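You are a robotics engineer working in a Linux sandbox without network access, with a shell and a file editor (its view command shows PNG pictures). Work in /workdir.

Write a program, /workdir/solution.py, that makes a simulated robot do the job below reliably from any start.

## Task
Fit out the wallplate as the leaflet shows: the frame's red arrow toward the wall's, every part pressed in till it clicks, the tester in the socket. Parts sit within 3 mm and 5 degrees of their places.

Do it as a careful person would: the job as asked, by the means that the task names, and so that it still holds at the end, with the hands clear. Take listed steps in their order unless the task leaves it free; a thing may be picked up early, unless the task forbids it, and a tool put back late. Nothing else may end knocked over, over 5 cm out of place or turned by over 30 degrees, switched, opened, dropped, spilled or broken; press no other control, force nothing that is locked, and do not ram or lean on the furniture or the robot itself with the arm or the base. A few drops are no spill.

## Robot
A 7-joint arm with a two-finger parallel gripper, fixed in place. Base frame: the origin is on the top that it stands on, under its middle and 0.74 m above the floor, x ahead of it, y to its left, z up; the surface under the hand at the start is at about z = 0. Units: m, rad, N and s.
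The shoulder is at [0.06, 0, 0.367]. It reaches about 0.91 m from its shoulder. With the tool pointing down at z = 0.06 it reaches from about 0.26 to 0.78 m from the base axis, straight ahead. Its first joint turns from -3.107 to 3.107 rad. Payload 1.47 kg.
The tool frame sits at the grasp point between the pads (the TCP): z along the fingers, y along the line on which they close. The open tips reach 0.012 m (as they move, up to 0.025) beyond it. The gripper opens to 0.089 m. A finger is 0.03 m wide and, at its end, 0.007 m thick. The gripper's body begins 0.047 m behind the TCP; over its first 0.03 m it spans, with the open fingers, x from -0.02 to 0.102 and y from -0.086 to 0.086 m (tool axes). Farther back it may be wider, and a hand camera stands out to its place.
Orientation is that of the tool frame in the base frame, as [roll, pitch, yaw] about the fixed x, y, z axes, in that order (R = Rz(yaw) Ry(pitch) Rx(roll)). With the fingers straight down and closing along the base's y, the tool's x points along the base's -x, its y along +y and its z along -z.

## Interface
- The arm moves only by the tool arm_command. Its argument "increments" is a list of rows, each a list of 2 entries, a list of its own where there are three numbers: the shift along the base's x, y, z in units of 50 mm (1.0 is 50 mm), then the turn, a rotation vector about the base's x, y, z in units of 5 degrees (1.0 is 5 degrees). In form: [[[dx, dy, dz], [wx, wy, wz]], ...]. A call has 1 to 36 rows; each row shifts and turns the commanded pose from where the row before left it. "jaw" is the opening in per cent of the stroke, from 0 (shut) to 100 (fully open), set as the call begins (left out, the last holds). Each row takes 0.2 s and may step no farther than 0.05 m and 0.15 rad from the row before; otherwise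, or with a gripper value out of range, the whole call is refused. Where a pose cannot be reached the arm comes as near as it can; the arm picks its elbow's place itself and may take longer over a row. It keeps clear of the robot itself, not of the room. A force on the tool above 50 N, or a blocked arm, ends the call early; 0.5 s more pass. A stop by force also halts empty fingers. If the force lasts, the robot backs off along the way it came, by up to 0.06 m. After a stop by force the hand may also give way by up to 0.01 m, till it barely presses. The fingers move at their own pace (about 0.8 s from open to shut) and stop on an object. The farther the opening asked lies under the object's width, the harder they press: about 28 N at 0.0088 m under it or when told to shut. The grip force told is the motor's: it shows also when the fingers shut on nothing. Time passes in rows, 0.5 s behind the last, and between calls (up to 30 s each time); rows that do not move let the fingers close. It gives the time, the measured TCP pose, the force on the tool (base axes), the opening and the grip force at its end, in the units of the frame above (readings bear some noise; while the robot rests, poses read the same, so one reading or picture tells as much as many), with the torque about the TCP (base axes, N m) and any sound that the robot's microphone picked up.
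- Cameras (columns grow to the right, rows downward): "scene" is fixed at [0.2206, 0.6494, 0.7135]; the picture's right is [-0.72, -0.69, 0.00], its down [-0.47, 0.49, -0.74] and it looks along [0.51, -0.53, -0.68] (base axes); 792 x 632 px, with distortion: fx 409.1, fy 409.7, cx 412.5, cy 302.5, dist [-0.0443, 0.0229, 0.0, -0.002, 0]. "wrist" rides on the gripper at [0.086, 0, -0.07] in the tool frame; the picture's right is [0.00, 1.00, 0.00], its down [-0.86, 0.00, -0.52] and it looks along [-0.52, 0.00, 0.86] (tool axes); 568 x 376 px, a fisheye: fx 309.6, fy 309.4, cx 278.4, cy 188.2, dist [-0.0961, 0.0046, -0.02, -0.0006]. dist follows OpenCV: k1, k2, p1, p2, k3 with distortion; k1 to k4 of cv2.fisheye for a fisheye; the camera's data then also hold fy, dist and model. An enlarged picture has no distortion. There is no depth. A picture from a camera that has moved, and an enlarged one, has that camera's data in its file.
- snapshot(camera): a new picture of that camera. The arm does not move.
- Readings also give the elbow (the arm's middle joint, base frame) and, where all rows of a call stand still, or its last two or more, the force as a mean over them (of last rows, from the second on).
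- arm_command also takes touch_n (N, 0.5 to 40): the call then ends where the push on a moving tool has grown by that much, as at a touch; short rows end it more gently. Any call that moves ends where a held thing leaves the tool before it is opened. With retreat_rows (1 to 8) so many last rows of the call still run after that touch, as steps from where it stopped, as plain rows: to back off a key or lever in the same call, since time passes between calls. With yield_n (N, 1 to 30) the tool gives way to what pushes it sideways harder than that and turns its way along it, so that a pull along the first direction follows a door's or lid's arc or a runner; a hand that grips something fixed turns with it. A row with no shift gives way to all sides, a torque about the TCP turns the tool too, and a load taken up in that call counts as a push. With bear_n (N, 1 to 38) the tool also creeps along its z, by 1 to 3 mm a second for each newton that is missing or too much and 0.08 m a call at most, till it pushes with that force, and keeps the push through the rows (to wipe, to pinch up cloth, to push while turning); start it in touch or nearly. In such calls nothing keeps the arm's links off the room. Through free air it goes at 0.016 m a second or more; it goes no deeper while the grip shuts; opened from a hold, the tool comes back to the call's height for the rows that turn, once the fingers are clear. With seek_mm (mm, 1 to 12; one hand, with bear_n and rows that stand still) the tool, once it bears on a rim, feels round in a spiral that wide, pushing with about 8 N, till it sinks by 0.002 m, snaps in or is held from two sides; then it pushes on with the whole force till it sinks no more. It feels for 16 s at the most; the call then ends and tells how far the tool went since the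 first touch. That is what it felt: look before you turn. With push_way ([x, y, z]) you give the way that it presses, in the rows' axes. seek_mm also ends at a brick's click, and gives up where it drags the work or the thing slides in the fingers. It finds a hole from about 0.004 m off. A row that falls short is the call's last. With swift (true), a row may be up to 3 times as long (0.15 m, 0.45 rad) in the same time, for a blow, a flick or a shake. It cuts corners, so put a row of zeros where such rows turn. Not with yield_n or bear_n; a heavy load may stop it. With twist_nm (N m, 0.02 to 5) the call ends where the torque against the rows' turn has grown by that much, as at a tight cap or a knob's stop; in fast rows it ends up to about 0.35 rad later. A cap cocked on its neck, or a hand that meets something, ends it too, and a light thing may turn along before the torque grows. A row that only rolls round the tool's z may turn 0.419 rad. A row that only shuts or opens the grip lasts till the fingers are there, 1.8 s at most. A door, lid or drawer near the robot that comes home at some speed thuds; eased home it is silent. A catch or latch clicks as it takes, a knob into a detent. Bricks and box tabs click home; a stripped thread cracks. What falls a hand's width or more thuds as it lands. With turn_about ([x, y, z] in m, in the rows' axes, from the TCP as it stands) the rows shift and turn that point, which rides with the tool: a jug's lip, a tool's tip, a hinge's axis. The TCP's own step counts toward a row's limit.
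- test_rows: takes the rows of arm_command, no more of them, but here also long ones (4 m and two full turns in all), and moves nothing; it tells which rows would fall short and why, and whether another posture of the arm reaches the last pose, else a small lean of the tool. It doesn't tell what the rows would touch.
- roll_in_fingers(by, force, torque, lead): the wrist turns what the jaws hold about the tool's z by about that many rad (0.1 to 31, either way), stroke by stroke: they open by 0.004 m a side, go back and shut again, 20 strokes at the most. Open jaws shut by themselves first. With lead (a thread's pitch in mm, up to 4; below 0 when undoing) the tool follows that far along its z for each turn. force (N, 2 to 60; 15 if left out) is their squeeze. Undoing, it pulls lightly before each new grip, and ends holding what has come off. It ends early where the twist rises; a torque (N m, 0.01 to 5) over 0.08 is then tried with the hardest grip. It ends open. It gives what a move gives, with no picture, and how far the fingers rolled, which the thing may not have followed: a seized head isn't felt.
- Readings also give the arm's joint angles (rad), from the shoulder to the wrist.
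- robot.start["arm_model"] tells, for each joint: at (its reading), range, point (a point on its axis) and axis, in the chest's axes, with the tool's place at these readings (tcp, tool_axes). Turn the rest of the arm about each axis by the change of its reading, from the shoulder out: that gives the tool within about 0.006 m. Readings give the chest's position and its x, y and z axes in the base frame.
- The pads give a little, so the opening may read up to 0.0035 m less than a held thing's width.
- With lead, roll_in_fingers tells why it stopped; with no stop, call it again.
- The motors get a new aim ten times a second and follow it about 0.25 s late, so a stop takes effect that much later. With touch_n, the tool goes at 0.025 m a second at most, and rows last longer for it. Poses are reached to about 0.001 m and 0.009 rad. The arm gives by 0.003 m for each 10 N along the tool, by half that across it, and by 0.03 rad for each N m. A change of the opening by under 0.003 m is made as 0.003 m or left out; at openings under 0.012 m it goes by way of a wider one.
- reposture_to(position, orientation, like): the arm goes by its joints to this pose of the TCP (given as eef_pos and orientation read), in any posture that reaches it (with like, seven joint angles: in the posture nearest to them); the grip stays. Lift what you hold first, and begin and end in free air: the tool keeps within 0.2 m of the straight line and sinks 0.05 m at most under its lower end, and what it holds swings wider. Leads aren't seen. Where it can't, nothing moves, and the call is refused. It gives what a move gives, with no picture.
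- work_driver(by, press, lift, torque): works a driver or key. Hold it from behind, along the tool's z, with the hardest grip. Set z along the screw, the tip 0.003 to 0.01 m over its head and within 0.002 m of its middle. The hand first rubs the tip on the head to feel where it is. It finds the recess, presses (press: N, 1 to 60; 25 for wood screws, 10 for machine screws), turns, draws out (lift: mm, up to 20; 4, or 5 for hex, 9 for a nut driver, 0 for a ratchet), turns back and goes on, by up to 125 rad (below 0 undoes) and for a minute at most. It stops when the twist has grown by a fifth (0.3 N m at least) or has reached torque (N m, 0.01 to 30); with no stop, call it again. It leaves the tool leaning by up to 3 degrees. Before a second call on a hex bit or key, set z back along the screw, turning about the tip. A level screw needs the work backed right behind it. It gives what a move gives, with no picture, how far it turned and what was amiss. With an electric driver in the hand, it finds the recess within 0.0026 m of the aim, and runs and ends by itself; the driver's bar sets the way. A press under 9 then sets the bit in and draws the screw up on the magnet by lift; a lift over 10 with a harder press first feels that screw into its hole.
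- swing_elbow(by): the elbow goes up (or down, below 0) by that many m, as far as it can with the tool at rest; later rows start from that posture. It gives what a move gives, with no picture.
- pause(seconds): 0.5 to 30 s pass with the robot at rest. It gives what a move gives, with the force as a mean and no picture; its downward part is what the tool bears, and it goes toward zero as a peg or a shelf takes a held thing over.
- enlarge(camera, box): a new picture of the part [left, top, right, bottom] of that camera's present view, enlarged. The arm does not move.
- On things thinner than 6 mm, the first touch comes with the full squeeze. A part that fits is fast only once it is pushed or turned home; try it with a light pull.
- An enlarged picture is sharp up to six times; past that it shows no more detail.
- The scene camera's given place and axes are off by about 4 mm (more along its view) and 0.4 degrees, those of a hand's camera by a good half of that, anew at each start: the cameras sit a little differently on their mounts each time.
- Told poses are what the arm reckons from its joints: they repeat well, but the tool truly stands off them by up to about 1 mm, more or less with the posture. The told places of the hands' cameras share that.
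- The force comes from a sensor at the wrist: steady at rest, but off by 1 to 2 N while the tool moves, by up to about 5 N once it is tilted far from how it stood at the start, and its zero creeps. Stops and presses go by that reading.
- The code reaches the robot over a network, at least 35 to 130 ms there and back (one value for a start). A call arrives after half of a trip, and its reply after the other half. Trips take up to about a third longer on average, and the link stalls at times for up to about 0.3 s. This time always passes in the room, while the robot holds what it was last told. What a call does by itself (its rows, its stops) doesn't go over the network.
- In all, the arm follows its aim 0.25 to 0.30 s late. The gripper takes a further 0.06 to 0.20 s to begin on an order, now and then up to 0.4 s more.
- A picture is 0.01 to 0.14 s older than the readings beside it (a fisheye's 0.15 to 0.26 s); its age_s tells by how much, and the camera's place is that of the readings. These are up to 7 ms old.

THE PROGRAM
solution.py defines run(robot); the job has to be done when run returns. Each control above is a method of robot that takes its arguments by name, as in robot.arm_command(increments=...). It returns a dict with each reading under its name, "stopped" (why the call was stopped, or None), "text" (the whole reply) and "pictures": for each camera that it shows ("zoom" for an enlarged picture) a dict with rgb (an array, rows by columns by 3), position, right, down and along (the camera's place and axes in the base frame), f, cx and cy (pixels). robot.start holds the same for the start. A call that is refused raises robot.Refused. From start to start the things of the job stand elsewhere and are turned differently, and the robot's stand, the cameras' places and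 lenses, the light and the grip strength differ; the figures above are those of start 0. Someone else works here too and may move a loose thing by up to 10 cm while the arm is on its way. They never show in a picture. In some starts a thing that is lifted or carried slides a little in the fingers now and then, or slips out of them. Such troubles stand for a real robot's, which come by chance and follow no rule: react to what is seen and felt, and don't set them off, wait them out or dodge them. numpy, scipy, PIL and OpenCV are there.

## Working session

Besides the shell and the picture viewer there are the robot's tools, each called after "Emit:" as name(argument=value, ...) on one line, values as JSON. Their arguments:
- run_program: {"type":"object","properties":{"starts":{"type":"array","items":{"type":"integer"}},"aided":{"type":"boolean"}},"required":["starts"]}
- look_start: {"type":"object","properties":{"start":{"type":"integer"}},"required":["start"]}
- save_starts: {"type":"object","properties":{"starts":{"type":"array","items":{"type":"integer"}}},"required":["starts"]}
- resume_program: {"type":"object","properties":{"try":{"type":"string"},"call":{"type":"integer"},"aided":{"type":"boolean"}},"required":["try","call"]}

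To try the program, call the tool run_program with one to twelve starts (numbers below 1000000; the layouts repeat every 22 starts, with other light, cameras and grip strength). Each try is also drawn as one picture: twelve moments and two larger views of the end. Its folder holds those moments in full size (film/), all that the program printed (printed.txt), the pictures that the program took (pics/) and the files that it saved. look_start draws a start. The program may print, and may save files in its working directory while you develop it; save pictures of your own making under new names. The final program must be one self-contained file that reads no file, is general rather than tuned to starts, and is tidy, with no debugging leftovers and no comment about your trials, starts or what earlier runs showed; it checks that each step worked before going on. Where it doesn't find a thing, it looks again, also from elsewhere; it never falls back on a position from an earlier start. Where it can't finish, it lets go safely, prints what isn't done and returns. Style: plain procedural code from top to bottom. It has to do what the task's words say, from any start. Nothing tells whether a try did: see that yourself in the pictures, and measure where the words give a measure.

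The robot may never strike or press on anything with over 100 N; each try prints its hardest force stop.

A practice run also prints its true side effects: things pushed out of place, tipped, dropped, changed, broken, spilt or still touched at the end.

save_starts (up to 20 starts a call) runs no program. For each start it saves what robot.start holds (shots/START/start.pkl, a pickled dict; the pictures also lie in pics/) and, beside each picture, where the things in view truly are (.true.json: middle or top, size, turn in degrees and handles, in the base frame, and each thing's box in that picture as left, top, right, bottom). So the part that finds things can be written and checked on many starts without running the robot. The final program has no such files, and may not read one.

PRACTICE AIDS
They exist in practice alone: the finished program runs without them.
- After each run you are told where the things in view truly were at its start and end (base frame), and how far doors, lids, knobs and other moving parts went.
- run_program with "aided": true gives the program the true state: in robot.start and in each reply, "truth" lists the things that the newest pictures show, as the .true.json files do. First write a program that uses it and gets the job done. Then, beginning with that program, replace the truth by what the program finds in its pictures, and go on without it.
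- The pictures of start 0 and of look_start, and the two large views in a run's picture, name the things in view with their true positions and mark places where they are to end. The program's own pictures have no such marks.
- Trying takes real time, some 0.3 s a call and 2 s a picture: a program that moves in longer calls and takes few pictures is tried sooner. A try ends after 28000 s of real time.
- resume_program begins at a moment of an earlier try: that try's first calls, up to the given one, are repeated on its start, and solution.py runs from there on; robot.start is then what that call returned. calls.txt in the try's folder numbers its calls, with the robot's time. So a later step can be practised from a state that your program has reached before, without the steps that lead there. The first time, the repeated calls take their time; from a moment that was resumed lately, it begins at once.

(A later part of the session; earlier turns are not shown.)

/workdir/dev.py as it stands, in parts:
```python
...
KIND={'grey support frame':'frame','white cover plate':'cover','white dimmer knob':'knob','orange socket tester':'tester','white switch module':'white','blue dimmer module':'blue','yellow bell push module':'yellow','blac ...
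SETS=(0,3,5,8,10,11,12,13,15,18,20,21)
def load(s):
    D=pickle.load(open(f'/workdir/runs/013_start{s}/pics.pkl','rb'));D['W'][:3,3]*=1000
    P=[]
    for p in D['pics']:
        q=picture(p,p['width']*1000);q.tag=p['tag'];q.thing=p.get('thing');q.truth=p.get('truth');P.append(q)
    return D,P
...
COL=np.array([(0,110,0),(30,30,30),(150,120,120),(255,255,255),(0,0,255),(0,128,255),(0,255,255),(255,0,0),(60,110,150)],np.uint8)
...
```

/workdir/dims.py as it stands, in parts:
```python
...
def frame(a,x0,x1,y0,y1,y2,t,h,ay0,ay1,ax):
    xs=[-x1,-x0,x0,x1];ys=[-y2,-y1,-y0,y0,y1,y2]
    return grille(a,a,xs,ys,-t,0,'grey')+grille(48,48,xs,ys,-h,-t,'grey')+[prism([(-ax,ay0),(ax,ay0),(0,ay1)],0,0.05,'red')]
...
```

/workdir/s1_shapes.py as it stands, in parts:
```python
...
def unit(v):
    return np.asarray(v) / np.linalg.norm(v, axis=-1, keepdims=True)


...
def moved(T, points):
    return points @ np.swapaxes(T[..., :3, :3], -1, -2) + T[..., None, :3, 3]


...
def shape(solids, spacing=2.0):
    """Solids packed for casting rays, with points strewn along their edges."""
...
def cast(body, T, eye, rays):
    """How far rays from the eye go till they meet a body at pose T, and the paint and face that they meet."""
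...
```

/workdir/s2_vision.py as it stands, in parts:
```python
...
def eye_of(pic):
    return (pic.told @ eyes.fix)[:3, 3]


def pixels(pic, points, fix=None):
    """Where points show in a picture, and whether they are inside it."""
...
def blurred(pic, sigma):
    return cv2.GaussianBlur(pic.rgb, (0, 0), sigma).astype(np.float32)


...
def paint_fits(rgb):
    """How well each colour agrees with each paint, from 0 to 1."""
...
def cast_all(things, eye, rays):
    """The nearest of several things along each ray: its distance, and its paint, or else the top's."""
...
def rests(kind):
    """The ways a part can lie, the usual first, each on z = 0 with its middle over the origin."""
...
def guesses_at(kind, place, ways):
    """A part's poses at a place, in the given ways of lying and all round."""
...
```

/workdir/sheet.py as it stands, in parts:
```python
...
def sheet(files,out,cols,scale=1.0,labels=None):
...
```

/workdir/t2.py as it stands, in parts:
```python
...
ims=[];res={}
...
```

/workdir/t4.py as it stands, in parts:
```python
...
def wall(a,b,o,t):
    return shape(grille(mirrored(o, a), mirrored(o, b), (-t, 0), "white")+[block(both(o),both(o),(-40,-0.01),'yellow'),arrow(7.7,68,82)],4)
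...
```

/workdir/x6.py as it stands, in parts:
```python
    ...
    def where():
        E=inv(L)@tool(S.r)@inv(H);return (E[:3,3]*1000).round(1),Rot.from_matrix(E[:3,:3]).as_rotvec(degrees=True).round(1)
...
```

```bash
cd /workdir && cat t2.py && cat x5.py x6.py x4.py | head -150; cat sheet.py; python3 - <<'E'
import pickle
s=pickle.load(open('shots/0/start.pkl','rb'))
print({k:v for k,v in s.items() if k not in ('pictures','text','truth')})
import json,glob
print(open(glob.glob('shots/0/pics/*scene.true.json')[0]).read()[:2500])
E
```

```text
from dev import *
ims=[];res={}
for s in SETS:
    D,P=load(s);eyes.fix=np.eye(4)
    S=[p for p in P if p.tag=='survey'];balance_white(S[3])
    Wp=[p for p in P if p.tag in('wall','wallnear')]
    t=time.time();W=D['W']
    W,q=recognise([p for p in P if p.tag=='wallnear'][0],'wall',[W],15,[])
    W,o=refine(Wp,SHAPES['wall'],W,[],(5,5,0.03,0.05,0.05,5),scopes=(5,3,2,1.2,0.8),calibrate=True)
    print(s,W[:3,3].round(1),turned(W).round(2),round(q,2),round(o,2),'fix',eyes.fix[:3,3].round(2),turned(eyes.fix).round(2),round(time.time()-t,1))
    known=[(SHAPES['wall'],W)];line=''
    res[s]=dict(W=W,fix=eyes.fix,white=eyes.white,parts={})
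    for i,p in enumerate(P):
        if p.tag in KIND:
            k=KIND[p.tag];c=np.array(p.thing['centre'])*1000;t=time.time()
            T,q=recognise(p,k,guesses_at(k,(c[0]+4,c[1]-5,4 if c[2]>14 else 0),rests(k)[:2]),15,known)
            T,m=right_way_round([p],k,T,known)
            e=moved(T,SHAPES[k].middle[None])[0]-c;dy=(heading(T[:3,0])-p.thing['yaw']+90)%180-90
            line+=' %s %.2f %.1f %.0f°%s|'%(k[:3],q,np.hypot(*e[:2]),dy if k!='knob' else 0,' m%.0f'%m if k in('frame','tester') else '')
            res[s]['parts'][i]=(k,T,q)
            if q<0.55: ims.append(cv2.resize(draw(p,SHAPES[k],T,known),(300,300)))
    print('   ',line,round(time.time()-t,2))
pickle.dump(res,open('tmp/res.pkl','wb'))
sheet(ims[:18],'tmp/a.png',6)
def rx(a): return rv([a,0,0])
def inv(T): return np.linalg.inv(T)
def run(robot):
    st=pickle.load(open('/workdir/shots/18/start.pkl','rb')) if 0 else None
    S.r=robot.pause(seconds=0.5);S.pics=[]
    set_arm(START)
    robot.start.setdefault('pictures',{}).update(wrist=dict(WRIST,rgb=np.zeros((376,568,3))))
    u=tool(S.r);u[2,3]=0.25;line(robot,u)
    t=thing(robot,'red')[0];print(t)
    M=pose(rz(np.radians(t['yaw']))@rx(np.radians(85.5)),t['centre'][:2]+[0.0112])@pose(p=[0,0,0.00675])
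    b=np.radians(35)
    z=np.array([0,-np.sin(b),-np.cos(b)]);x=np.array([0,np.cos(b),-np.sin(b)])
    G=pose(np.array([x,np.cross(z,x),z]).T,np.array([0,0.003,-0.005])-z*tipz(0.047))
    back=lambda T,d:T@pose(p=[0,0,-d])
    jump(robot,up(back(M@G,0.05),0.1));line(robot,back(M@G,0.05),jaw=68);say('pre')
    zoom(robot,'wrist',M[:3,3],0.04,'pre')
    line(robot,M@G,touch_n=4);say('down')
    still(robot,jaw=0);say('grip')
    line(robot,up(M@G,0.1));say('lift')
    zoom(robot,'wrist',up(M,0.1)[:3,3],0.04,'held')
    U=pose(rz(np.radians(t['yaw'])),[M[0,3],M[1,3],0.022])
    line(robot,up(U@G,0.1));line(robot,up(U@G,0.006));say('above')
    zoom(robot,'wrist',U[:3,3],0.04,'above')
    line(robot,up(U@G,-0.003),touch_n=2,step=0.003);say('set')
    still(robot,jaw=68);line(robot,back(U@G,0.05));print(thing(robot,'red'))
    H=pose(down(np.pi/2),[0,0,0.002+tipz(0.042)])
    line(robot,up(U@H,0.04));say('pre2');zoom(robot,'wrist',U[:3,3],0.04,'pre2')
    line(robot,U@H,touch_n=4);still(robot,jaw=0);say('grip2')
    line(robot,up(U@H,0.15))
    L=WALL@pose(p=[0.025,-0.0244,0.0025])
    jump(robot,up(L@H,0.12));line(robot,up(L@H,0.027));say('over');print((L@H)[:3,3])
    zoom(robot,'wrist',L[:3,3],0.05,'over')
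    for dx,dy in ((0,0),(1,0),(-1,0),(0,1),(0,-1),(2,0),(-2,0),(0,2),(0,-2)):
        Q=L@pose(p=[dx*1e-3,dy*1e-3,0])@H
        line(robot,up(Q,0.026));line(robot,up(Q,0.008),touch_n=4,step=0.004)
        print(dx,dy,((inv(L)@tool(S.r)@inv(H))[:3,3]*1000).round(1),S.r['contact_force'],S.r['stopped'] and 'stop')
        line(robot,up(tool(S.r),0.02))
    pickle.dump(S.pics,open('pics.pkl','wb'))
def rx(a): return rv([a,0,0])
def inv(T): return np.linalg.inv(T)
def run(robot):
    S.r=robot.pause(seconds=0.5);S.pics=[]
    set_arm(START)
    robot.start.setdefault('pictures',{}).update(wrist=dict(WRIST,rgb=np.zeros((376,568,3))))
    H=pose(down(np.pi/2),[0,0,0.002+tipz(0.042)])
    L=WALL@pose(p=[0.0252,-0.0221,0.0025])
    def where():
        E=inv(L)@tool(S.r)@inv(H);return (E[:3,3]*1000).round(1),Rot.from_matrix(E[:3,:3]).as_rotvec(degrees=True).round(1)
    for dx,dy,a in ((1,0,0),(-1,0,0),(0,1,0),(0,-1,0),(1.2,1.2,0),(-1.2,-1.2,1),(0,0,2),(-2,1,-1),(0,0,0)):
        Q=L@pose(rz(np.radians(a)),[dx*1e-3,dy*1e-3,0])@H
        line(robot,up(Q,0.026));line(robot,up(Q,0.016),touch_n=2,step=0.003)
        print(dx,dy,a,*where(),S.r['contact_force'],S.r['stopped'] and 'stop');t=S.r['t']
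        still(robot,bear_n=5,seek_mm=3)
        print('   ',round(S.r['t']-t,1),*where(),S.r['contact_force'],S.r['moment'],S.r['stopped'],S.r.get('heard'),S.r.get('the tool went since the first touch'))
        line(robot,up(tool(S.r),0.028-where()[0][2]/1000))
        if S.r['stopped']: print(S.r['text']);break
    zoom(robot,'wrist',L[:3,3],0.05,'over')
def tipz(w): return 0.012+np.sqrt(0.055**2-(w/2-0.009)**2)-0.04204
def say(tag):
    r=S.r;print(tag,'|',r['text'].replace('\n',' ; ').split('joint angles')[0],'|',[ (k,v) for k,v in r.items() if k not in ('text','pictures','truth','chest position','chest axes','t','eef_pos','orientation','contact_force','moment','grip_width','grasp_force','joint angles','elbow',"joints allow a turn about the tool's z of")])
def still(robot,n=5,**kw):
    S.r=robot.arm_command(increments=[[[0,0,0],[0,0,0]]]*n,**kw);return S.r
def up(T,h): return pose(p=[0,0,h])@T
WALL=pose(rz(np.radians(-135)),[0.4238,0.1133,0.0545])
def thing(robot,name):
    p=robot.snapshot(camera='scene')
    return [t for t in p['truth'] if name in t['name']]
def run(robot):
    begin(robot)
    u=tool(S.r);u[2,3]=0.3;line(robot,u)
    t=thing(robot,'frame')[0];print(t)
    F=pose(rz(np.radians(t['yaw'])),t['centre'][:2]+[0.0124])
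    G=pose(down(0),[0.025,0,-0.009+tipz(0.0276)])
    jump(robot,up(F@G,0.15));line(robot,up(F@G,0.04),jaw=40);say('pre')
    zoom(robot,'wrist',F[:3,3],0.08,'pre')
    line(robot,F@G,touch_n=5);say('down')
    still(robot,jaw=0);say('grip')
    line(robot,up(F@G,0.15));say('lift')
    P=WALL@pose(p=[0,0,0.0025])@G
    jump(robot,up(P,0.1));line(robot,up(P,0.02));say('over')
    zoom(robot,'wrist',WALL[:3,3],0.09,'over')
    line(robot,up(P,-0.002),touch_n=4,step=0.005);say('touch')
    print(P[:3,3])
    still(robot,bear_n=10,seek_mm=4);say('seek');print(S.r['text'])
    still(robot,n=15,bear_n=20);say('bear')
    zoom(robot,'wrist',WALL[:3,3],0.09,'in')
    still(robot,jaw=40);say('open')
    line(robot,up(P,0.05));print(thing(robot,'frame'))
    still(robot,jaw=0)
    Q=WALL@pose(down(0),[0,0,0.0025+tipz(0)])
    line(robot,up(Q,0.01));line(robot,up(Q,-0.01),touch_n=3);say('touch2')
    for n in (6,10,15,20,30):
        still(robot,n=10,bear_n=n);say('press %d'%n)
    line(robot,up(Q,0.1));print(thing(robot,'frame'))
    zoom(robot,'wrist',WALL[:3,3],0.09,'done')
    pickle.dump(S.pics,open('pics.pkl','wb'))
import cv2,sys,numpy as np
def sheet(files,out,cols,scale=1.0,labels=None):
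    ims=[cv2.imread(f) if isinstance(f,str) else f for f in files]
    ims=[cv2.resize(i,None,fx=scale,fy=scale,interpolation=cv2.INTER_AREA if scale<1 else cv2.INTER_CUBIC) for i in ims]
    h=max(i.shape[0] for i in ims);w=max(i.shape[1] for i in ims)
    rows=(len(ims)+cols-1)//cols
    S=np.zeros((rows*h,cols*w,3),np.uint8)
    for k,i in enumerate(ims):
        r,c=divmod(k,cols);S[r*h:r*h+i.shape[0],c*w:c*w+i.shape[1]]=i
        if labels: cv2.putText(S,str(labels[k]),(c*w+4,r*h+18),0,0.6,(0,255,255),2)
    cv2.imwrite(out,S)
{'stopped': None, 't': 0.0, 'eef_pos': [0.4535, -0.0937, 0.3305], 'orientation': [3.141, 0.0, -3.14], 'contact_force': [0.0, 0.0, 0.0], 'moment': [0.0, 0.0, 0.0], 'grip_width': 0.0888, 'grasp_force': 0.0, 'joint angles': [-1.784, -0.939, 1.175, 2.19, 0.845, 1.482, 2.21], 'elbow': [0.1549, 0.209, 0.556], 'chest position': [-0.0, 0.0, 0.367], 'chest axes': [[1.0, 0.0004, 0.0], [-0.0004, 1.0, 0.0], [0.0, 0.0, 1.0]], 'arm_model': {'at': [-1.78338, -0.93969, 1.17391, 2.18969, 0.84474, 1.48231, 2.21028], 'range': [[-3.05433, 3.05433], [-2.02458, 2.05949], [-3.05433, 3.05433], [-0.05236, 3.15905], [-3.05433, 3.05433], [-1.65806, 3.10669], [-3.05433, 3.05433]], 'point': [[0.06, 0.0, 0.0], [0.06, 0.0, 0.0], [0.1099, 0.2312, 0.1729], [0.1547, 0.2093, 0.1893], [0.408, -0.033, 0.2104], [0.408, -0.033, 0.2104], [0.4536, -0.0938, 0.1134]], 'axis': [[0.0, 0.0, 1.0], [0.9775, -0.211, 0.0], [0.1704, 0.7892, 0.5901], [0.4928, 0.4504, -0.7446], [0.5962, -0.798, -0.0881], [0.8011, 0.5985, 0.0005], [0.0005, 0.0002, -1.0]], 'slides': [False, False, False, False, False, False, False], 'tcp': [0.4537, -0.0938, -0.0364], 'tool_axes': [[-1.0, -0.0021, -0.0005], [-0.0021, 1.0, 0.0002], [0.0005, 0.0002, -1.0]]}}
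{"time_s": 0.0, "things": [{"name": "grey support frame", "centre": [0.365, 0.366, 0.006], "size": [0.112, 0.112, 0.012], "yaw": 55.0, "tilt": 0, "foot_top_z": [0.0, 0.013], "box": [428, 443, 509, 520]}, {"name": "white switch module", "centre": [0.636, 0.323, 0.011], "size": [0.047, 0.024, 0.03], "yaw": 151.0, "tilt": 85, "foot_top_z": [-0.002, 0.024], "box": [368, 365, 387, 390]}, {"name": "white switch module", "centre": [0.276, 0.04, 0.011], "size": [0.047, 0.024, 0.03], "yaw": -78.0, "tilt": 85, "foot_top_z": [-0.002, 0.024], "box": [588, 381, 610, 407]}, {"name": "blue dimmer module", "centre": [0.567, 0.091, 0.012], "size": [0.047, 0.024, 0.041], "yaw": -8.0, "tilt": 85, "foot_top_z": [-0.002, 0.025], "box": [459, 325, 478, 333]}, {"name": "yellow bell push module", "centre": [0.678, 0.219, 0.011], "size": [0.047, 0.024, 0.032], "yaw": 82.0, "tilt": 85, "foot_top_z": [-0.002, 0.024], "box": [388, 329, 410, 351]}, {"name": "black aerial module", "centre": [0.539, 0.566, 0.012], "size": [0.047, 0.024, 0.04], "yaw": -22.0, "tilt": 85, "foot_top_z": [-0.002, 0.025], "box": [295, 477, 323, 512]}, {"name": "red socket module", "centre": [0.328, 0.244, 0.011], "size": [0.047, 0.024, 0.03], "yaw": 116.0, "tilt": 85, "foot_top_z": [-0.002, 0.024], "box": [512, 429, 534, 460]}, {"name": "white cover plate", "centre": [0.384, -0.144, 0.006], "size": [0.124, 0.124, 0.011], "yaw": -81.0, "tilt": 0, "foot_top_z": [0.0, 0.011], "box": [556, 298, 621, 351]}, {"name": "white dimmer knob", "centre": [0.376, 0.048, 0.008], "size": [0.02, 0.02, 0.015], "yaw": 77.0, "tilt": 0, "foot_top_z": [0.0, 0.015], "box": [548, 365, 558, 376]}, {"name": "orange socket tester", "centre": [0.277, 0.179, 0.011], "size": [0.038, 0.022, 0.065], "yaw": -176.0, "tilt": 90, "foot_top_z": [0.0, 0.022], "box":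 [548, 423, 578, 459]}, {"name": "leaflet", "centre": [0.709, -0.02, 0.133], "size": [0.42, 0.193, 0.265], "yaw": -137.0, "tilt": 0, "foot_top_z": [0.0, 0.265], "box": [370, 186, 550, 313]}, {"name": "blue adaptor", "centre": [0.255, -0.184, 0.021], "size": [0.034, 0.034, 0.043], "yaw": -135.0, "tilt": 0, "foot_top_z": [0.0, 0.043], "box": [640, 327, 660, 348]}, {"name": "pressure gauge", "centre": [0.202, -0.117, 0.023], "size": [0.053, 0.053, 0.046], "yaw": -135.0, "tilt": 0, "foot_top_z": [0.0, 0.046], "box": [653, 349, 683, 378]}, {"name": "long brown pipe", "centre": [0.202, -0.237, 0.043], "size": [0.025, 0.025, 0.085], "yaw": -135.0, "tilt": 0, "foot_top_z": [0.0, 0.085], "box":
```

View /workdir/start0/pics/000_scene.png

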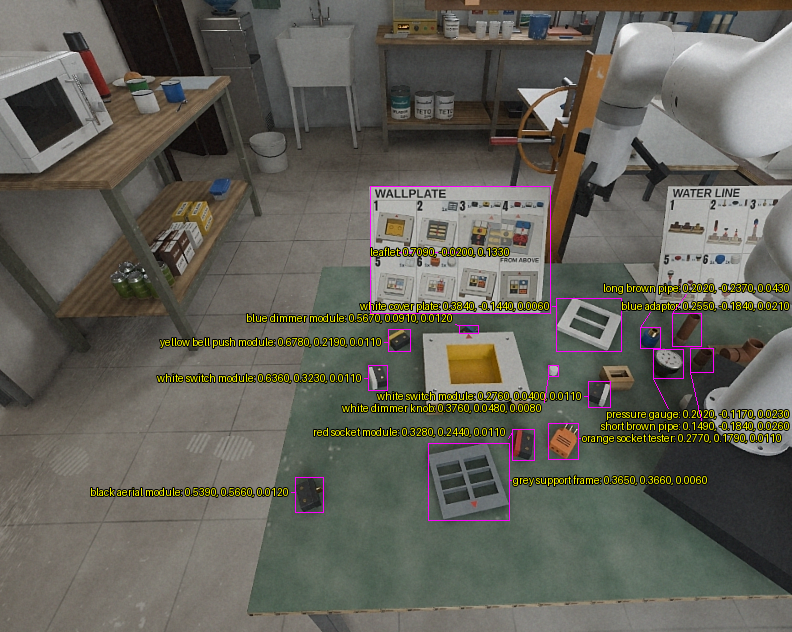

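```bash
cd /workdir && cat > s3_room.py <<'E'


# ---------------------------------------------------------------- the map of the room

CELL = 2.5
GRID = np.stack(np.meshgrid(np.arange(-300, 950, CELL), np.arange(-900, 900, CELL), [0], indexing="ij"), -1)[:, :, 0]
GRID = GRID.astype(np.float32)
RADIUS = np.hypot(GRID[..., 0] - 60, GRID[..., 1])
STAND = np.where(RADIUS < 70, 430, 100 * ((abs(GRID[..., 0]) < 142) & (abs(GRID[..., 1] - 45) < 177))
                 + 700 * (np.hypot(GRID[..., 0] + 95, GRID[..., 1] - 170) < 40)).astype(np.float32)
LOOSE_HEIGHT, LEAFLET_HEIGHT = 100, 280

room = SimpleNamespace(wall=None, fitted=[], clutter=None, table=None, paints=None, heights=None, layers={})


def known_things():
    return [(SHAPES["wall"], room.wall)] + room.fitted


def grown(cells, margin):
    """Spreads each cell's value over an octagon of about that radius."""
    straight = round(0.4 * margin / CELL)
    cells = cv2.dilate(cells.astype(np.float32), np.ones((2 * straight + 1,) * 2))
    return cv2.dilate(cells, cv2.getStructuringElement(cv2.MORPH_CROSS, (3, 3)),
                      iterations=round(margin / CELL) - straight)


def under(cells, points):
    """The map's values under points."""
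    index = np.clip(((points[..., :2] - GRID[0, 0, :2]) / CELL + 0.5).astype(int), 0, np.array(cells.shape[:2]) - 1)
    return cells[index[..., 0], index[..., 1]]


def footprint(body, T):
    """A body's height over each cell."""
    heights = np.zeros(RADIUS.shape, np.float32)
    eye = moved(T, body.middle[None])[0] + 5000 * UP
    near = np.linalg.norm(GRID[..., :2] - eye[:2], axis=-1) < body.radius + CELL
    rays = unit(GRID[near] + T[2, 3] * UP - eye)
    heights[near] = np.maximum(eye[2] + cast(body, T, eye, rays)[0] * rays[:, 2], 0)
    return heights


def redraw():
    """Puts the clutter, the robot's stand, the wall and the fitted parts into one height map."""
    things = [footprint(*thing) for thing in known_things()] if room.wall is not None else []
    room.heights, room.layers = np.max([room.clutter, STAND] + things, axis=0), {}


def layer(margin):
    """The height map with everything that stands on the top made larger by a margin."""
    if margin not in room.layers:
        room.layers[margin] = grown(room.heights + margin * (room.heights > 0), margin)
    return room.layers[margin]


def on_wall_axes():
    """Each cell's x and y in the wall's frame."""
    return np.moveaxis(moved(inverse(room.wall), GRID)[..., :2], -1, 0)


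def assume_clutter():
    """Takes the top as covered all over, with leaflets anywhere beyond the wall."""
    beyond = on_wall_axes()[1] > 150 if room.wall is not None else RADIUS > 350
    room.clutter = np.where(beyond, LEAFLET_HEIGHT, LOOSE_HEIGHT).astype(np.float32)
    redraw()


def shown(pic, image, points):
    """An image's values where points show in a picture, and which points show there beside the hand."""
    at, inside = pixels(pic, points)
    index = np.where(inside[..., None], at + 0.5, 0).astype(int)
    return image[index[..., 1], index[..., 0]], inside & (pic.blind[index[..., 1], index[..., 0]] == 0)


def prepare(pic):
    """Notes a picture's paints, and where the top and the hand show in it."""
    pic.fits = paint_fits(blurred(pic, 1.2))
    pic.bare = cv2.morphologyEx(np.uint8(pic.fits[..., PAINT["top"]] > 0.9), cv2.MORPH_OPEN, np.ones((3, 3))) > 0
    pic.blind = np.zeros(pic.bare.shape, np.uint8)
    for part in pic.hand.solids[:-2]:
        outline = pixels(pic, moved(pic.told @ inverse(CAMERA), part.corners))[0]
        cv2.fillConvexPoly(pic.blind, cv2.convexHull(outline.astype(np.int32)), 1)
    pic.blind = cv2.dilate(pic.blind, np.ones((15, 15)))


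def bare_at(pics, points):
    """Whether some picture shows the bare top at or behind each point."""
    return np.any([np.logical_and(*shown(pic, pic.bare, points)) for pic in pics], axis=0)


def map_room(pics):
    """Carves the height map from pictures taken all round, and notes the paints that show over each cell."""
    for pic in pics:
        prepare(pic)
    bare = bare_at(pics, GRID)
    wide = cv2.morphologyEx(np.uint8(bare), cv2.MORPH_OPEN, np.ones((15, 15)))
    room.table = cv2.fillConvexPoly(np.zeros_like(wide), cv2.convexHull(cv2.findNonZero(wide)), 1) > 0
    x, y = on_wall_axes()
    assume_clutter()
    room.clutter[bare | (~room.table & (y < 150)) | ((abs(x) < 104) & (abs(y) < 89))] = 0
    for height in (4, 8, 12, 16, 21, 26, 32, 40, 50, 65, 80, 100, 130, 160, 200):
        doubt = room.table & (room.clutter > height)
        room.clutter[doubt] = np.where(bare_at(pics, GRID[doubt] + height * UP), height, room.clutter[doubt])
    room.clutter = cv2.medianBlur(room.clutter, 3)
    room.clutter[room.clutter < 6] = 0
    redraw()
    covered = room.table & (room.clutter > 0)
    points = GRID[covered] + 12 * UP
    fits, weights = np.zeros((len(points), len(PAINTS))), np.full((len(points), 1), 1e-6)
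    for pic in pics:
        values, seen = shown(pic, pic.fits, points)
        rays = unit(points - eye_of(pic))
        seen &= cast_all(known_things(), eye_of(pic), rays)[0] > np.linalg.norm(points - eye_of(pic), axis=1)
        weight = (seen * rays[:, 2] ** 8)[:, None]
        fits, weights = fits + weight * values / values.sum(1, keepdims=True), weights + weight
    room.paints = np.zeros((*RADIUS.shape, len(PAINTS)), np.float32)
    room.paints[covered] = fits / weights
E
cat > t6.py <<'E'
from dev import *
res=pickle.load(open('tmp/res.pkl','rb'));ims=[];maps={}
for s in SETS:
    D,P=load(s);r=res[s];eyes.fix=r['fix'];eyes.white=r['white'];room.wall=r['W'];room.fitted=[]
    S=[p for p in P if p.tag=='survey'];t=time.time();map_room(S);print(s,len(S),round(time.time()-t,1))
    im=cv2.applyColorMap(np.uint8(np.sqrt(np.minimum(room.heights,280)/280)*255),cv2.COLORMAP_TURBO);im[(room.heights==0)&room.table]=(255,255,255)
    maps[s]=dict(clutter=room.clutter.astype(np.uint16),table=room.table,paints=room.paints.astype(np.float16))
    ims.append(im[::-1,::-1])
pickle.dump(maps,open('tmp/maps.pkl','wb'))
sheet(ims[:6],'tmp/a.png',2,1.0);sheet(ims[6:],'tmp/b.png',2,1.0)
E
python3 t2.py && python3 t6.py
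```

```text
0 [495.  184.6  52.5] [ 1.2000e-01  1.5000e-01 -1.3503e+02] 0.5 0.69 fix [ 0.57 -0.36 -0.22] [-0.09 -0.2  -0.27] 0.5
     whi 0.77 0.9 -0°| red 0.92 1.8 0°| cov 0.93 1.5 0°| kno 0.81 1.0 0°| tes 0.76 1.2 -1° m32| fra 0.98 1.0 0° m118| whi 0.81 2.1 1°| bla 0.86 1.5 -0°| yel 0.92 0.6 -0°| blu 0.81 1.3 -0°| 0.5
3 [ 479.5 -269.4   52.5] [2.0000e-02 9.0000e-02 1.7987e+02] 0.37 0.54 fix [ 0.55 -1.79  1.02] [ 0.1  -0.05 -0.14] 0.6
     blu 0.79 1.5 -1°| cov 0.83 1.4 0°| kno 0.86 1.9 0°| tes 0.55 2.5 -1° m7| fra 0.96 1.6 0° m96| yel 0.88 1.7 -0°| bla 0.90 0.4 0°| whi 0.79 0.7 0°| red 0.97 1.3 -0°| whi 0.86 1.5 -0°| 0.41
5 [495.3 113.7  52.5] [ 1.000e-01  2.000e-02 -1.351e+02] 0.23 0.52 fix [-1.11 -0.18 -2.42] [-0.05  0.39 -0.08] 0.7
     whi 0.66 1.5 -0°| blu 0.62 0.5 -0°| cov 0.93 0.4 -0°| tes 0.73 0.9 0° m28| fra 0.68 2.3 -0° m88| whi 0.94 1.3 -0°| yel 0.92 1.1 -1°| bla 0.93 1.8 -0°| red 0.94 2.1 0°| kno 0.88 0.9 0°| 0.17
8 [566.  183.5  52.5] [-0.0000e+00 -5.0000e-02 -1.3514e+02] 0.32 0.47 fix [-1.13  0.24 -3.13] [ 0.23 -0.07  0.1 ] 0.7
     whi 0.94 1.8 0°| cov 0.93 1.6 -0°| kno 0.93 2.2 0°| tes 0.74 1.6 -0° m64| whi 0.77 1.5 -0°| blu 0.89 0.1 -1°| yel 0.83 1.5 0°| bla 0.57 1.4 0°| red 0.82 0.7 0°| fra 0.75 1.4 -0° m90| 0.34
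10 [ 380.  -270.4   52.6] [-1.5000e-01 -1.1000e-01  1.7992e+02] 0.5 0.69 fix [1.65 2.12 1.2 ] [ 0.02  0.   -0.18] 0.5
     whi 0.94 1.2 -0°| red 0.94 0.4 -0°| cov 0.87 0.2 -0°| kno 0.90 0.5 0°| tes 0.81 0.5 -1° m13| fra 0.74 2.1 -0° m94| whi 0.95 0.4 0°| yel 0.84 1.3 -1°| bla 0.83 0.1 -0°| blu 0.89 1.1 -0°| 0.49
11 [495.  113.9  52.5] [ 1.7000e-01 -1.1000e-01 -1.3518e+02] 0.54 0.46 fix [-1.17 -1.38 -2.19] [0.04 0.01 0.24] 0.5
     whi 0.94 1.7 -1°| blu 0.95 1.9 0°| cov 0.91 1.3 0°| kno 0.84 1.8 0°| tes 0.32 9.5 -39° m0| fra 0.86 1.1 -1° m105| whi 0.85 1.7 -0°| yel 0.83 0.5 -0°| red 0.94 1.2 -0°| bla 0.90 0.8 0°| 0.34
12 [ 378.9 -270.8   52.5] [-4.0000e-02  3.8000e-01  1.7986e+02] 0.59 0.44 fix [2.21 0.86 0.6 ] [ 0.07 -0.07  0.09] 0.6
     whi 0.86 2.3 0°| whi 0.89 1.2 0°| blu 0.73 0.9 -0°| bla 0.46 2.0 -1°| cov 0.70 1.1 0°| kno 0.85 1.3 0°| tes 0.78 1.1 -0° m69| fra 0.75 0.5 0° m107| yel 0.87 1.3 0°| red 0.87 1.3 -1°| 0.58
13 [493.2 111.7  52.5] [ 1.2000e-01 -1.0000e-02 -1.3467e+02] 0.42 0.37 fix [ 0.01  1.19 -0.22] [-0.21 -0.07 -0.23] 0.6
     whi 0.85 1.6 1°| cov 0.92 1.8 0°| kno 0.90 1.4 0°| tes 0.83 1.9 0° m8| fra 0.64 2.6 0° m85| whi 0.76 2.5 1°| blu 0.93 2.0 1°| yel 0.87 2.7 1°| bla 0.77 1.0 0°| red 0.93 1.8 1°| 0.53
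15 [600.5 219.8  52.5] [ 1.0000e-01  1.0000e-02 -1.3496e+02] 0.28 0.5 fix [-0.18  0.97 -1.6 ] [-0.1  -0.24  0.02] 0.6
     whi 0.84 1.3 -1°| blu 0.94 0.9 -0°| kno 0.62 1.4 0°| tes 0.69 1.1 0° m6| cov 0.60 2.3 -0°| whi 0.94 0.7 -0°| yel 0.83 0.5 -0°| bla 0.86 0.8 0°| red 0.88 1.4 -0°| fra 0.62 0.9 -0° m94| 0.29
18 [423.7 112.7  52.5] [-2.1000e-01  1.0000e-01 -1.3501e+02] 0.27 0.49 fix [-0.86 -0.89  0.3 ] [ 0.19 -0.02  0.06] 0.5
     whi 0.91 3.3 0°| whi 0.88 1.0 0°| blu 0.94 1.7 -0°| red 0.91 3.1 -0°| cov 0.90 1.3 -0°| kno 0.92 2.2 0°| tes 0.82 1.9 -0° m78| fra 0.89 1.1 -0° m108| yel 0.83 0.6 1°| bla 0.92 0.5 -0°| 0.34
20 [ 479.2 -220.    52.5] [ 1.9000e-01 -3.0000e-02  1.7994e+02] 0.37 0.48 fix [-0.68  0.42  4.17] [-0.29  0.09  0.03] 0.5
     whi 0.92 0.4 1°| blu 0.91 0.5 0°| cov 0.91 1.2 -0°| tes 0.93 1.0 0° m9| yel 0.67 1.0 -1°| bla 0.68 1.2 -0°| kno 0.84 0.9 0°| fra 0.87 0.7 -0° m102| whi 0.93 0.3 -0°| red 0.92 1.4 -0°| 0.56
21 [ 183.4 -494.6   52.5] [9.0000e-02 0.0000e+00 1.3481e+02] 0.5 0.63 fix [ 0.67 -0.69  1.03] [-0.08  0.08  0.26] 0.5
     whi 0.90 1.0 -1°| blu 0.65 1.5 -0°| red 0.76 2.0 0°| kno 0.91 0.6 0°| tes 0.78 0.2 -0° m68| cov 0.88 3.3 -1°| whi 0.84 2.5 -1°| yel 0.78 3.2 -0°| bla 0.77 2.4 0°| fra 0.71 2.7 -0° m101| 0.31
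0 8 3.2
3 7 2.5
5 8 3.5
8 8 3.0
10 7 2.7
11 8 3.4
12 7 2.5
13 8 3.1
15 8 3.3
18 8 3.8
20 7 2.8
21 7 2.5
```

View /workdir/tmp/a.png

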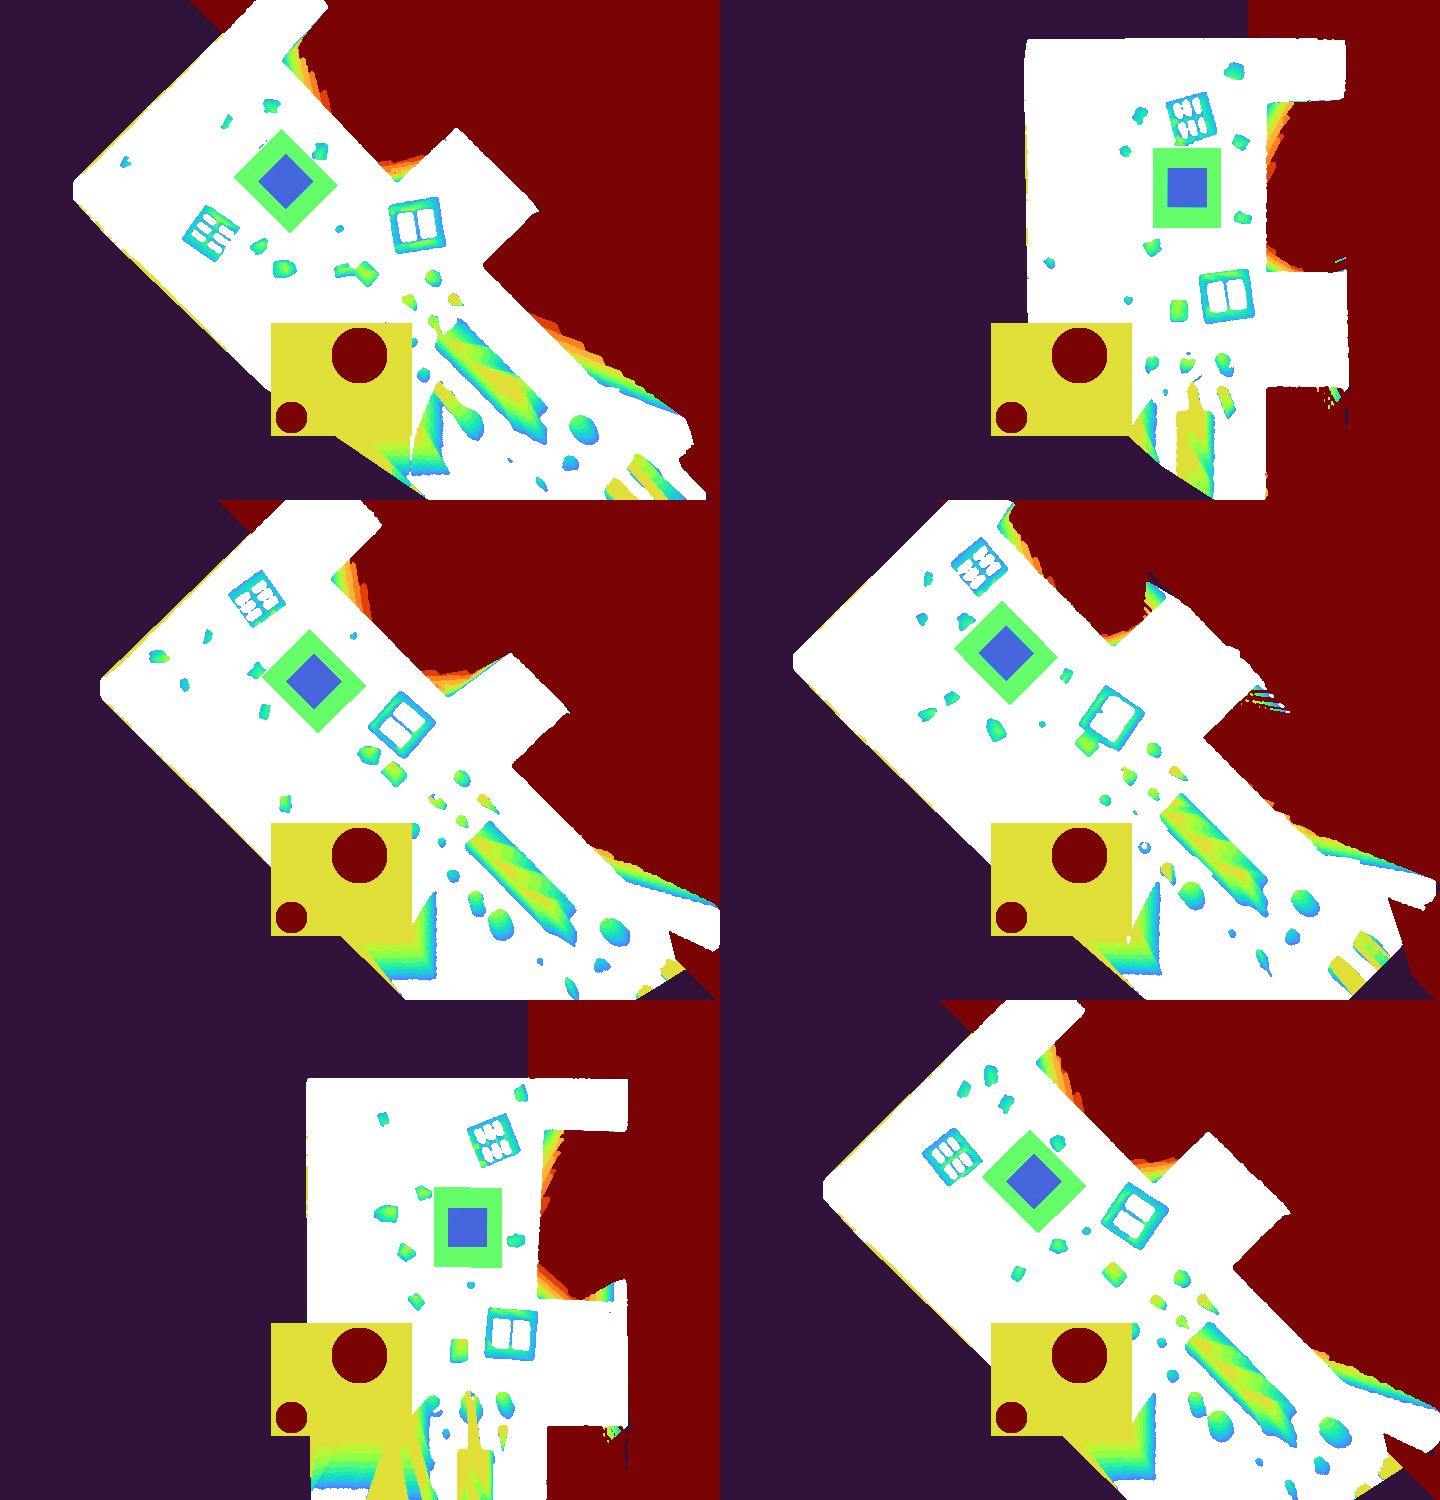

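```bash
cd /workdir && python3 - <<'E'
s=open('s3_room.py').read()
s=s.replace('''    pic.bare = cv2.morphologyEx(np.uint8(pic.fits[..., PAINT["top"]] > 0.9), cv2.MORPH_OPEN, np.ones((3, 3))) > 0
''','''    pic.bare = cv2.erode(np.uint8(pic.fits[..., PAINT["top"]] > 0.95), np.ones((3, 3))) > 0
''')
s=s.replace('''    room.table = cv2.fillConvexPoly(np.zeros_like(wide), cv2.convexHull(cv2.findNonZero(wide)), 1) > 0
''','''    hull = cv2.fillConvexPoly(np.zeros_like(wide), cv2.convexHull(cv2.findNonZero(wide)), 1)
    room.table = cv2.erode(hull, np.ones((7, 7))) > 0
''')
s=s.replace('''    covered = room.table & (room.clutter > 0)
''','''    covered = room.table & (room.clutter > 0) & (room.clutter < LOOSE_HEIGHT)
''')
s+='''

def likely_places(kind, count):
    """The places on the map whose mix of paints comes nearest to a part's, best first."""
    body = SHAPES[kind]
    span = round((body.radius + 4) / CELL)
    x, y = np.mgrid[-span:span + 1, -span:span + 1] * CELL
    disc = np.float32(np.hypot(x, y) <= span * CELL)
    paints = room.paints * (room.clutter > 0)[..., None]
    mix = np.sqrt(np.maximum(cv2.filter2D(paints, -1, disc), 0))
    misfit = np.full(RADIUS.shape, np.inf)
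    for rest in rests(kind):
        drawn = [cast(body, rest, eye, unit(np.c_[x.ravel(), y.ravel(), 12 + 0 * x.ravel()] - eye))[1]
                 for eye in np.array([(0, 200, 420), (0, -200, 420), (200, 0, 420), (-200, 0, 420)])]
        wanted = np.sqrt(np.bincount(np.concatenate(drawn) + 1, minlength=len(PAINTS) + 1)[1:] / 4)
        misfit = np.minimum(misfit, np.linalg.norm((mix - wanted)[..., 1:] @ LIKENESS, axis=-1) / np.linalg.norm(wanted))
    misfit = cv2.GaussianBlur(misfit, (0, 0), span / 2)
    cells = np.argwhere((misfit <= -grown(-misfit, 25)) & (misfit < 0.9) & (RADIUS < 920))
    return [GRID[tuple(cell)].astype(float) for cell in sorted(cells, key=lambda cell: misfit[tuple(cell)])[:count]]
LIKENESS=np.eye(8)
'''
open('s3_room.py','w').write(s)
E
cat > t7.py <<'E'
from dev import *
res=pickle.load(open('tmp/res.pkl','rb'));maps=pickle.load(open('tmp/maps.pkl','rb'))
def things(s):
    d={}
    for f in glob.glob(f'shots/{s}/pics/*.true.json'):
        for t in json.load(open(f))['things']: d[(t['name'],tuple(t['centre']))]=t
    D,P=load(s)
    for p in P:
        for t in p.truth or []: d[(t['name'],tuple(t['centre']))]=t
    return list(d.values())
if __name__=='__main__':
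  for s in SETS:
    m=maps[s];room.wall=res[s]['W'];room.clutter=m['clutter'].astype(np.float32);room.table=m['table'];room.paints=m['paints'].astype(np.float32);redraw()
    TH=things(s);line='';t0=time.time()
    for k in ('frame','cover','black','yellow','white','red','blue','tester','knob'):
        pl=likely_places(k,8)
        for t in TH:
            if KIND.get(t['name'])==k:
                d=[np.hypot(*(p[:2]-1000*np.array(t['centre'][:2]))) for p in pl]+[999]
                line+=' %s#%d %.0f'%(k[:3],np.argmin(d),min(d))
    print(s,line,round(time.time()-t0,1))
    print('    low:',[(t['name'][:12],int(1000*t['foot_top_z'][1]),int(under(grown(room.heights,8),1000*np.array(t['centre'])))) for t in TH if under(grown(room.heights,8),1000*np.array(t['centre']))<1000*t['foot_top_z'][1]-3 and np.hypot(*t['centre'][:2])<0.9])
E
python3 t6.py >/dev/null; python3 t7.py
```

```text
0  fra#2 56 cov#0 531 bla#1 14 yel#3 634 whi#4 248 whi#5 21 red#0 16 blu#0 6 tes#1 504 kno#2 6 4.7
    low: []
3  fra#1 108 cov#0 249 bla#0 5 yel#0 4 whi#3 57 whi#3 217 red#0 14 blu#3 244 tes#1 551 kno#7 113 4.6
    low: [('orange socke', 26, 4)]
5  fra#0 58 cov#0 76 bla#7 137 yel#0 186 whi#1 8 whi#0 1 red#4 262 blu#0 5 tes#1 326 kno#0 3 4.8
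    low: []
8  fra#0 111 cov#0 81 bla#0 10 yel#1 5 whi#2 96 whi#7 158 red#0 13 blu#0 4 tes#0 14 kno#1 2 4.6
    low: []
10  fra#0 47 cov#0 69 bla#1 3 yel#0 7 whi#1 8 whi#5 139 red#1 267 blu#0 8 tes#0 640 kno#1 5 4.2
    low: []
11  fra#5 56 cov#1 288 bla#0 195 yel#5 81 whi#1 139 whi#4 231 red#1 248 blu#1 132 tes#1 482 kno#0 9 3.9
    low: [('orange socke', 26, 3)]
12  fra#2 74 cov#0 66 bla#4 176 yel#6 332 whi#3 3 whi#3 187 red#0 14 blu#0 7 tes#3 174 kno#3 238 4.3
    low: []
13  fra#1 630 cov#0 999 bla#1 11 yel#1 6 whi#4 3 whi#7 253 red#0 191 blu#2 199 tes#1 350 kno#6 79 4.4
    low: []
15  fra#1 129 cov#0 68 bla#1 109 yel#1 673 whi#3 4 whi#1 4 red#1 15 blu#7 203 tes#0 20 kno#0 2 4.3
    low: []
18  fra#3 59 cov#0 73 bla#0 3 yel#0 5 whi#3 0 whi#0 230 red#3 105 blu#0 7 tes#1 244 kno#0 6 4.0
    low: []
20  fra#1 79 cov#0 999 bla#2 162 yel#0 118 whi#4 10 whi#2 2 red#0 19 blu#0 240 tes#0 16 kno#2 1 3.9
    low: []
21  fra#0 77 cov#0 35 bla#3 163 yel#2 112 whi#1 5 whi#0 382 red#0 18 blu#0 5 tes#0 16 kno#4 159 4.0
    low: []
```

```bash
cd /workdir && cat > t8.py <<'E'
from dev import *
maps=pickle.load(open('tmp/maps.pkl','rb'));ims=[]
for s in (0,11,12,13):
    p=maps[s]['paints'].astype(np.float32);im=np.uint8(np.clip(p@COL.astype(np.float32)+(1-p.sum(-1,keepdims=True))*np.array([0,110,0]),0,255))
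    ims.append(im[::-1,::-1][30:380,100:600] if s!=12 else im[::-1,::-1][30:380,200:700])
sheet(ims,'tmp/a.png',2,1.5)
E
python3 t8.py
```

```text
(no output)
```

View /workdir/tmp/a.png

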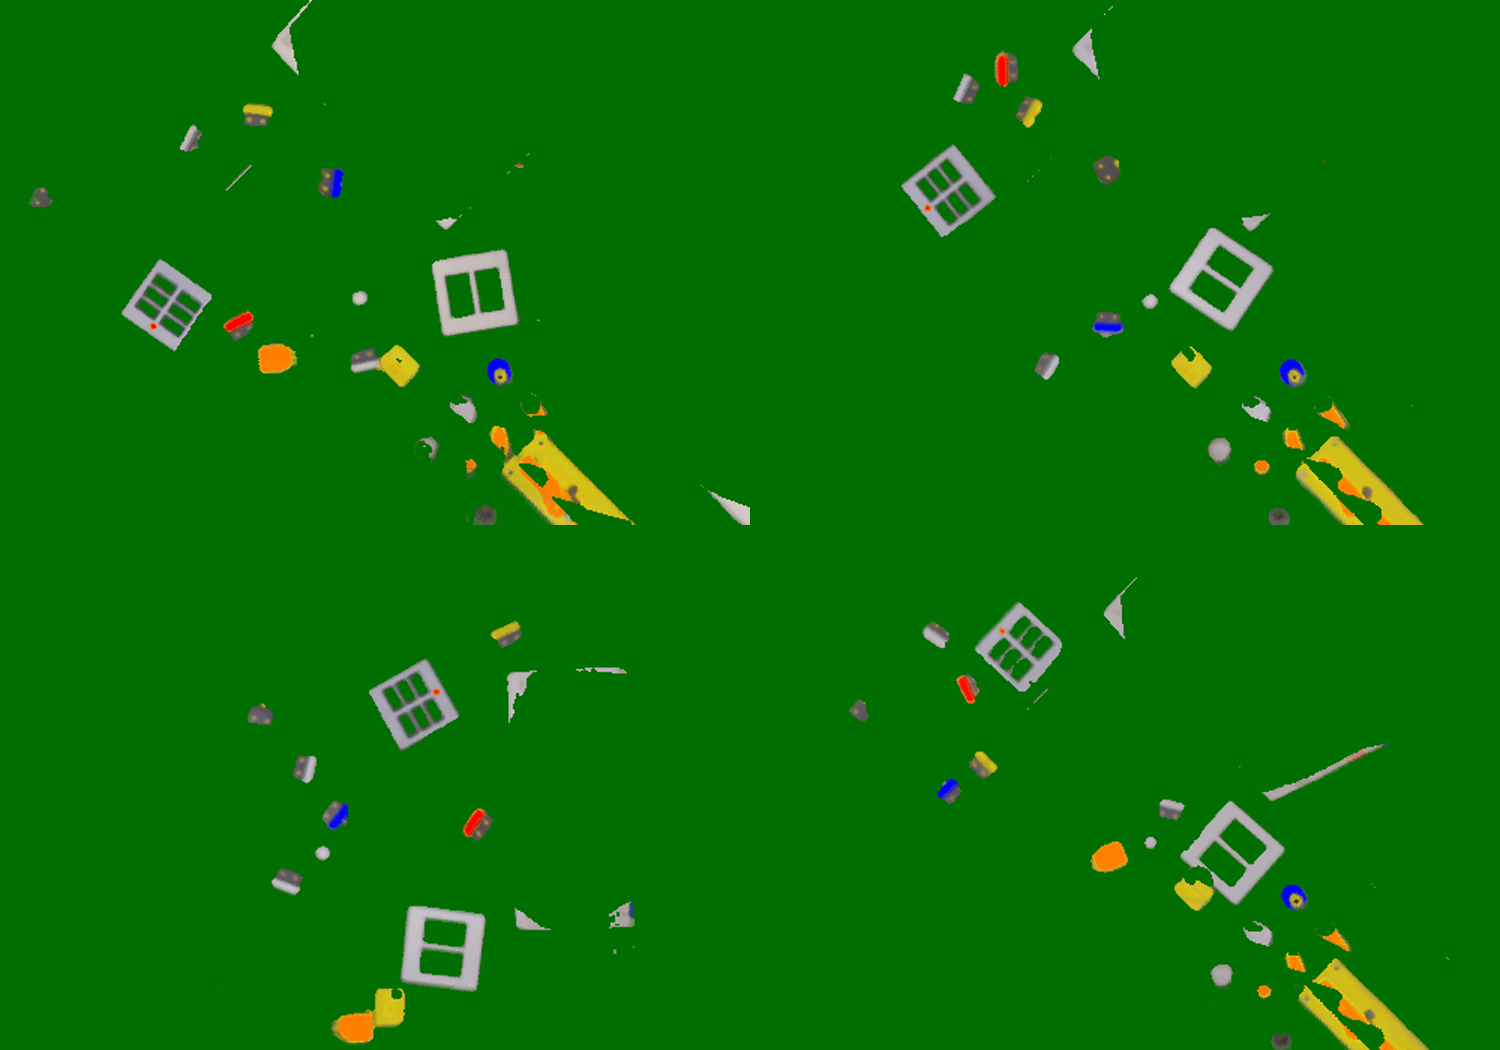

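```bash
cd /workdir && python3 - <<'E'
s=open('s3_room.py').read()
s=s[:s.index('    covered = room.table & (room.clutter > 0)')]
s+='''    room.paints = paints_from_above(pics)


def paints_from_above(pics):
    """How well each paint fits what lies over each cell, by the pictures that look down on it most steeply."""
    low = (room.clutter > 0) & (room.clutter < LOOSE_HEIGHT)
    covered = room.table & (grown(low, 10) > 0) & (STAND == 0)
    points = GRID[covered] + 12 * UP
    bare = np.eye(len(PAINTS), dtype=np.float32)[PAINT["top"]]
    fits, weights = 1e-6 * bare, 1e-6
    for pic in pics:
        values, seen = shown(pic, pic.fits, points)
        rays = unit(points - eye_of(pic))
        seen &= cast_all(known_things(), eye_of(pic), rays)[0] > np.linalg.norm(points - eye_of(pic), axis=1)
        weight = (seen * rays[:, 2] ** 16)[:, None]
        fits, weights = fits + weight * values, weights + weight
    paints = np.tile(bare, (*RADIUS.shape, 1))
    paints[covered] = fits / weights
    return paints


def likely_places(kind, ways, count):
    """The places on the map that look most like a part with the bare top round it, best first."""
    body = SHAPES[kind]
    span = round((body.radius + 12) / CELL)
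    x, y = np.mgrid[-span:span + 1, -span:span + 1] * CELL
    rays = unit(np.c_[x.ravel(), y.ravel(), np.full(x.size, -5000)])
    paints = np.ascontiguousarray(np.moveaxis(room.paints, -1, 0))
    best = np.zeros(RADIUS.shape, np.float32)
    for T in guesses_at(kind, (0, 0, 0), ways):
        drawn = cast(body, T, 5000 * UP, rays)[1].reshape(x.shape)
        masks = {p: drawn == p for p in np.unique(drawn[drawn >= 0]) if (drawn == p).sum() > 0.1 * (drawn >= 0).sum()}
        masks[PAINT["top"]] = grown(drawn >= 0, 10) > grown(drawn >= 0, 2.5)
        shares = [cv2.filter2D(paints[p], -1, np.float32(mask / mask.sum())) for p, mask in masks.items()]
        best = np.maximum(best, np.prod(shares, axis=0))
    cells = np.argwhere((best >= grown(best, body.radius)) & (best > 0.1) & (grown(room.clutter, 10) > 0))
    return [GRID[tuple(cell)].astype(float) for cell in sorted(cells, key=lambda cell: -best[tuple(cell)])[:count]]
'''
open('s3_room.py','w').write(s)
E
sed -i 's/likely_places(k,8)/likely_places(k,rests(k)[:2],8)/' t7.py; python3 t6.py | tail -1; python3 t7.py | grep -v low
```

```text
21 7 1.9
0  fra#0 2 cov#0 4 bla#0 5 yel#0 2 whi#1 5 whi#4 3 red#0 1 blu#0 2 tes#0 4 kno#0 2 19.5
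3  fra#0 1 cov#0 1 bla#0 1 yel#0 2 whi#0 2 whi#3 2 red#0 10 blu#0 1 tes#5 296 kno#0 2 20.8
5  fra#0 1 cov#0 1 bla#0 3 yel#0 1 whi#1 2 whi#4 1 red#0 4 blu#0 3 tes#0 2 kno#0 3 19.3
8  fra#0 1 cov#0 1 bla#0 4 yel#0 1 whi#3 6 whi#2 1 red#0 2 blu#0 0 tes#0 0 kno#0 1 18.7
10  fra#0 2 cov#0 1 bla#0 0 yel#0 5 whi#3 5 whi#0 2 red#0 4 blu#0 1 tes#0 4 kno#0 3 18.7
11  fra#0 2 cov#0 0 bla#0 1 yel#0 2 whi#4 3 whi#0 2 red#0 4 blu#0 2 tes#7 487 kno#0 3 15.9
12  fra#0 2 cov#0 2 bla#0 3 yel#0 4 whi#1 1 whi#0 1 red#0 2 blu#0 4 tes#0 9 kno#0 2 18.1
13  fra#0 3 cov#0 1 bla#0 4 yel#0 3 whi#3 3 whi#1 2 red#0 2 blu#0 0 tes#0 3 kno#0 0 19.9
15  fra#0 2 cov#0 0 bla#0 1 yel#0 3 whi#3 1 whi#0 1 red#0 2 blu#0 3 tes#0 4 kno#0 2 21.5
18  fra#0 1 cov#0 1 bla#0 3 yel#0 2 whi#7 2 whi#0 3 red#0 1 blu#0 3 tes#0 2 kno#0 1 20.5
20  fra#0 2 cov#0 0 bla#0 2 yel#0 2 whi#5 151 whi#1 1 red#0 1 blu#0 1 tes#0 4 kno#0 1 20.3
21  fra#0 2 cov#0 1 bla#0 2 yel#0 0 whi#1 2 whi#2 1 red#0 0 blu#0 4 tes#0 16 kno#0 3 19.9
```

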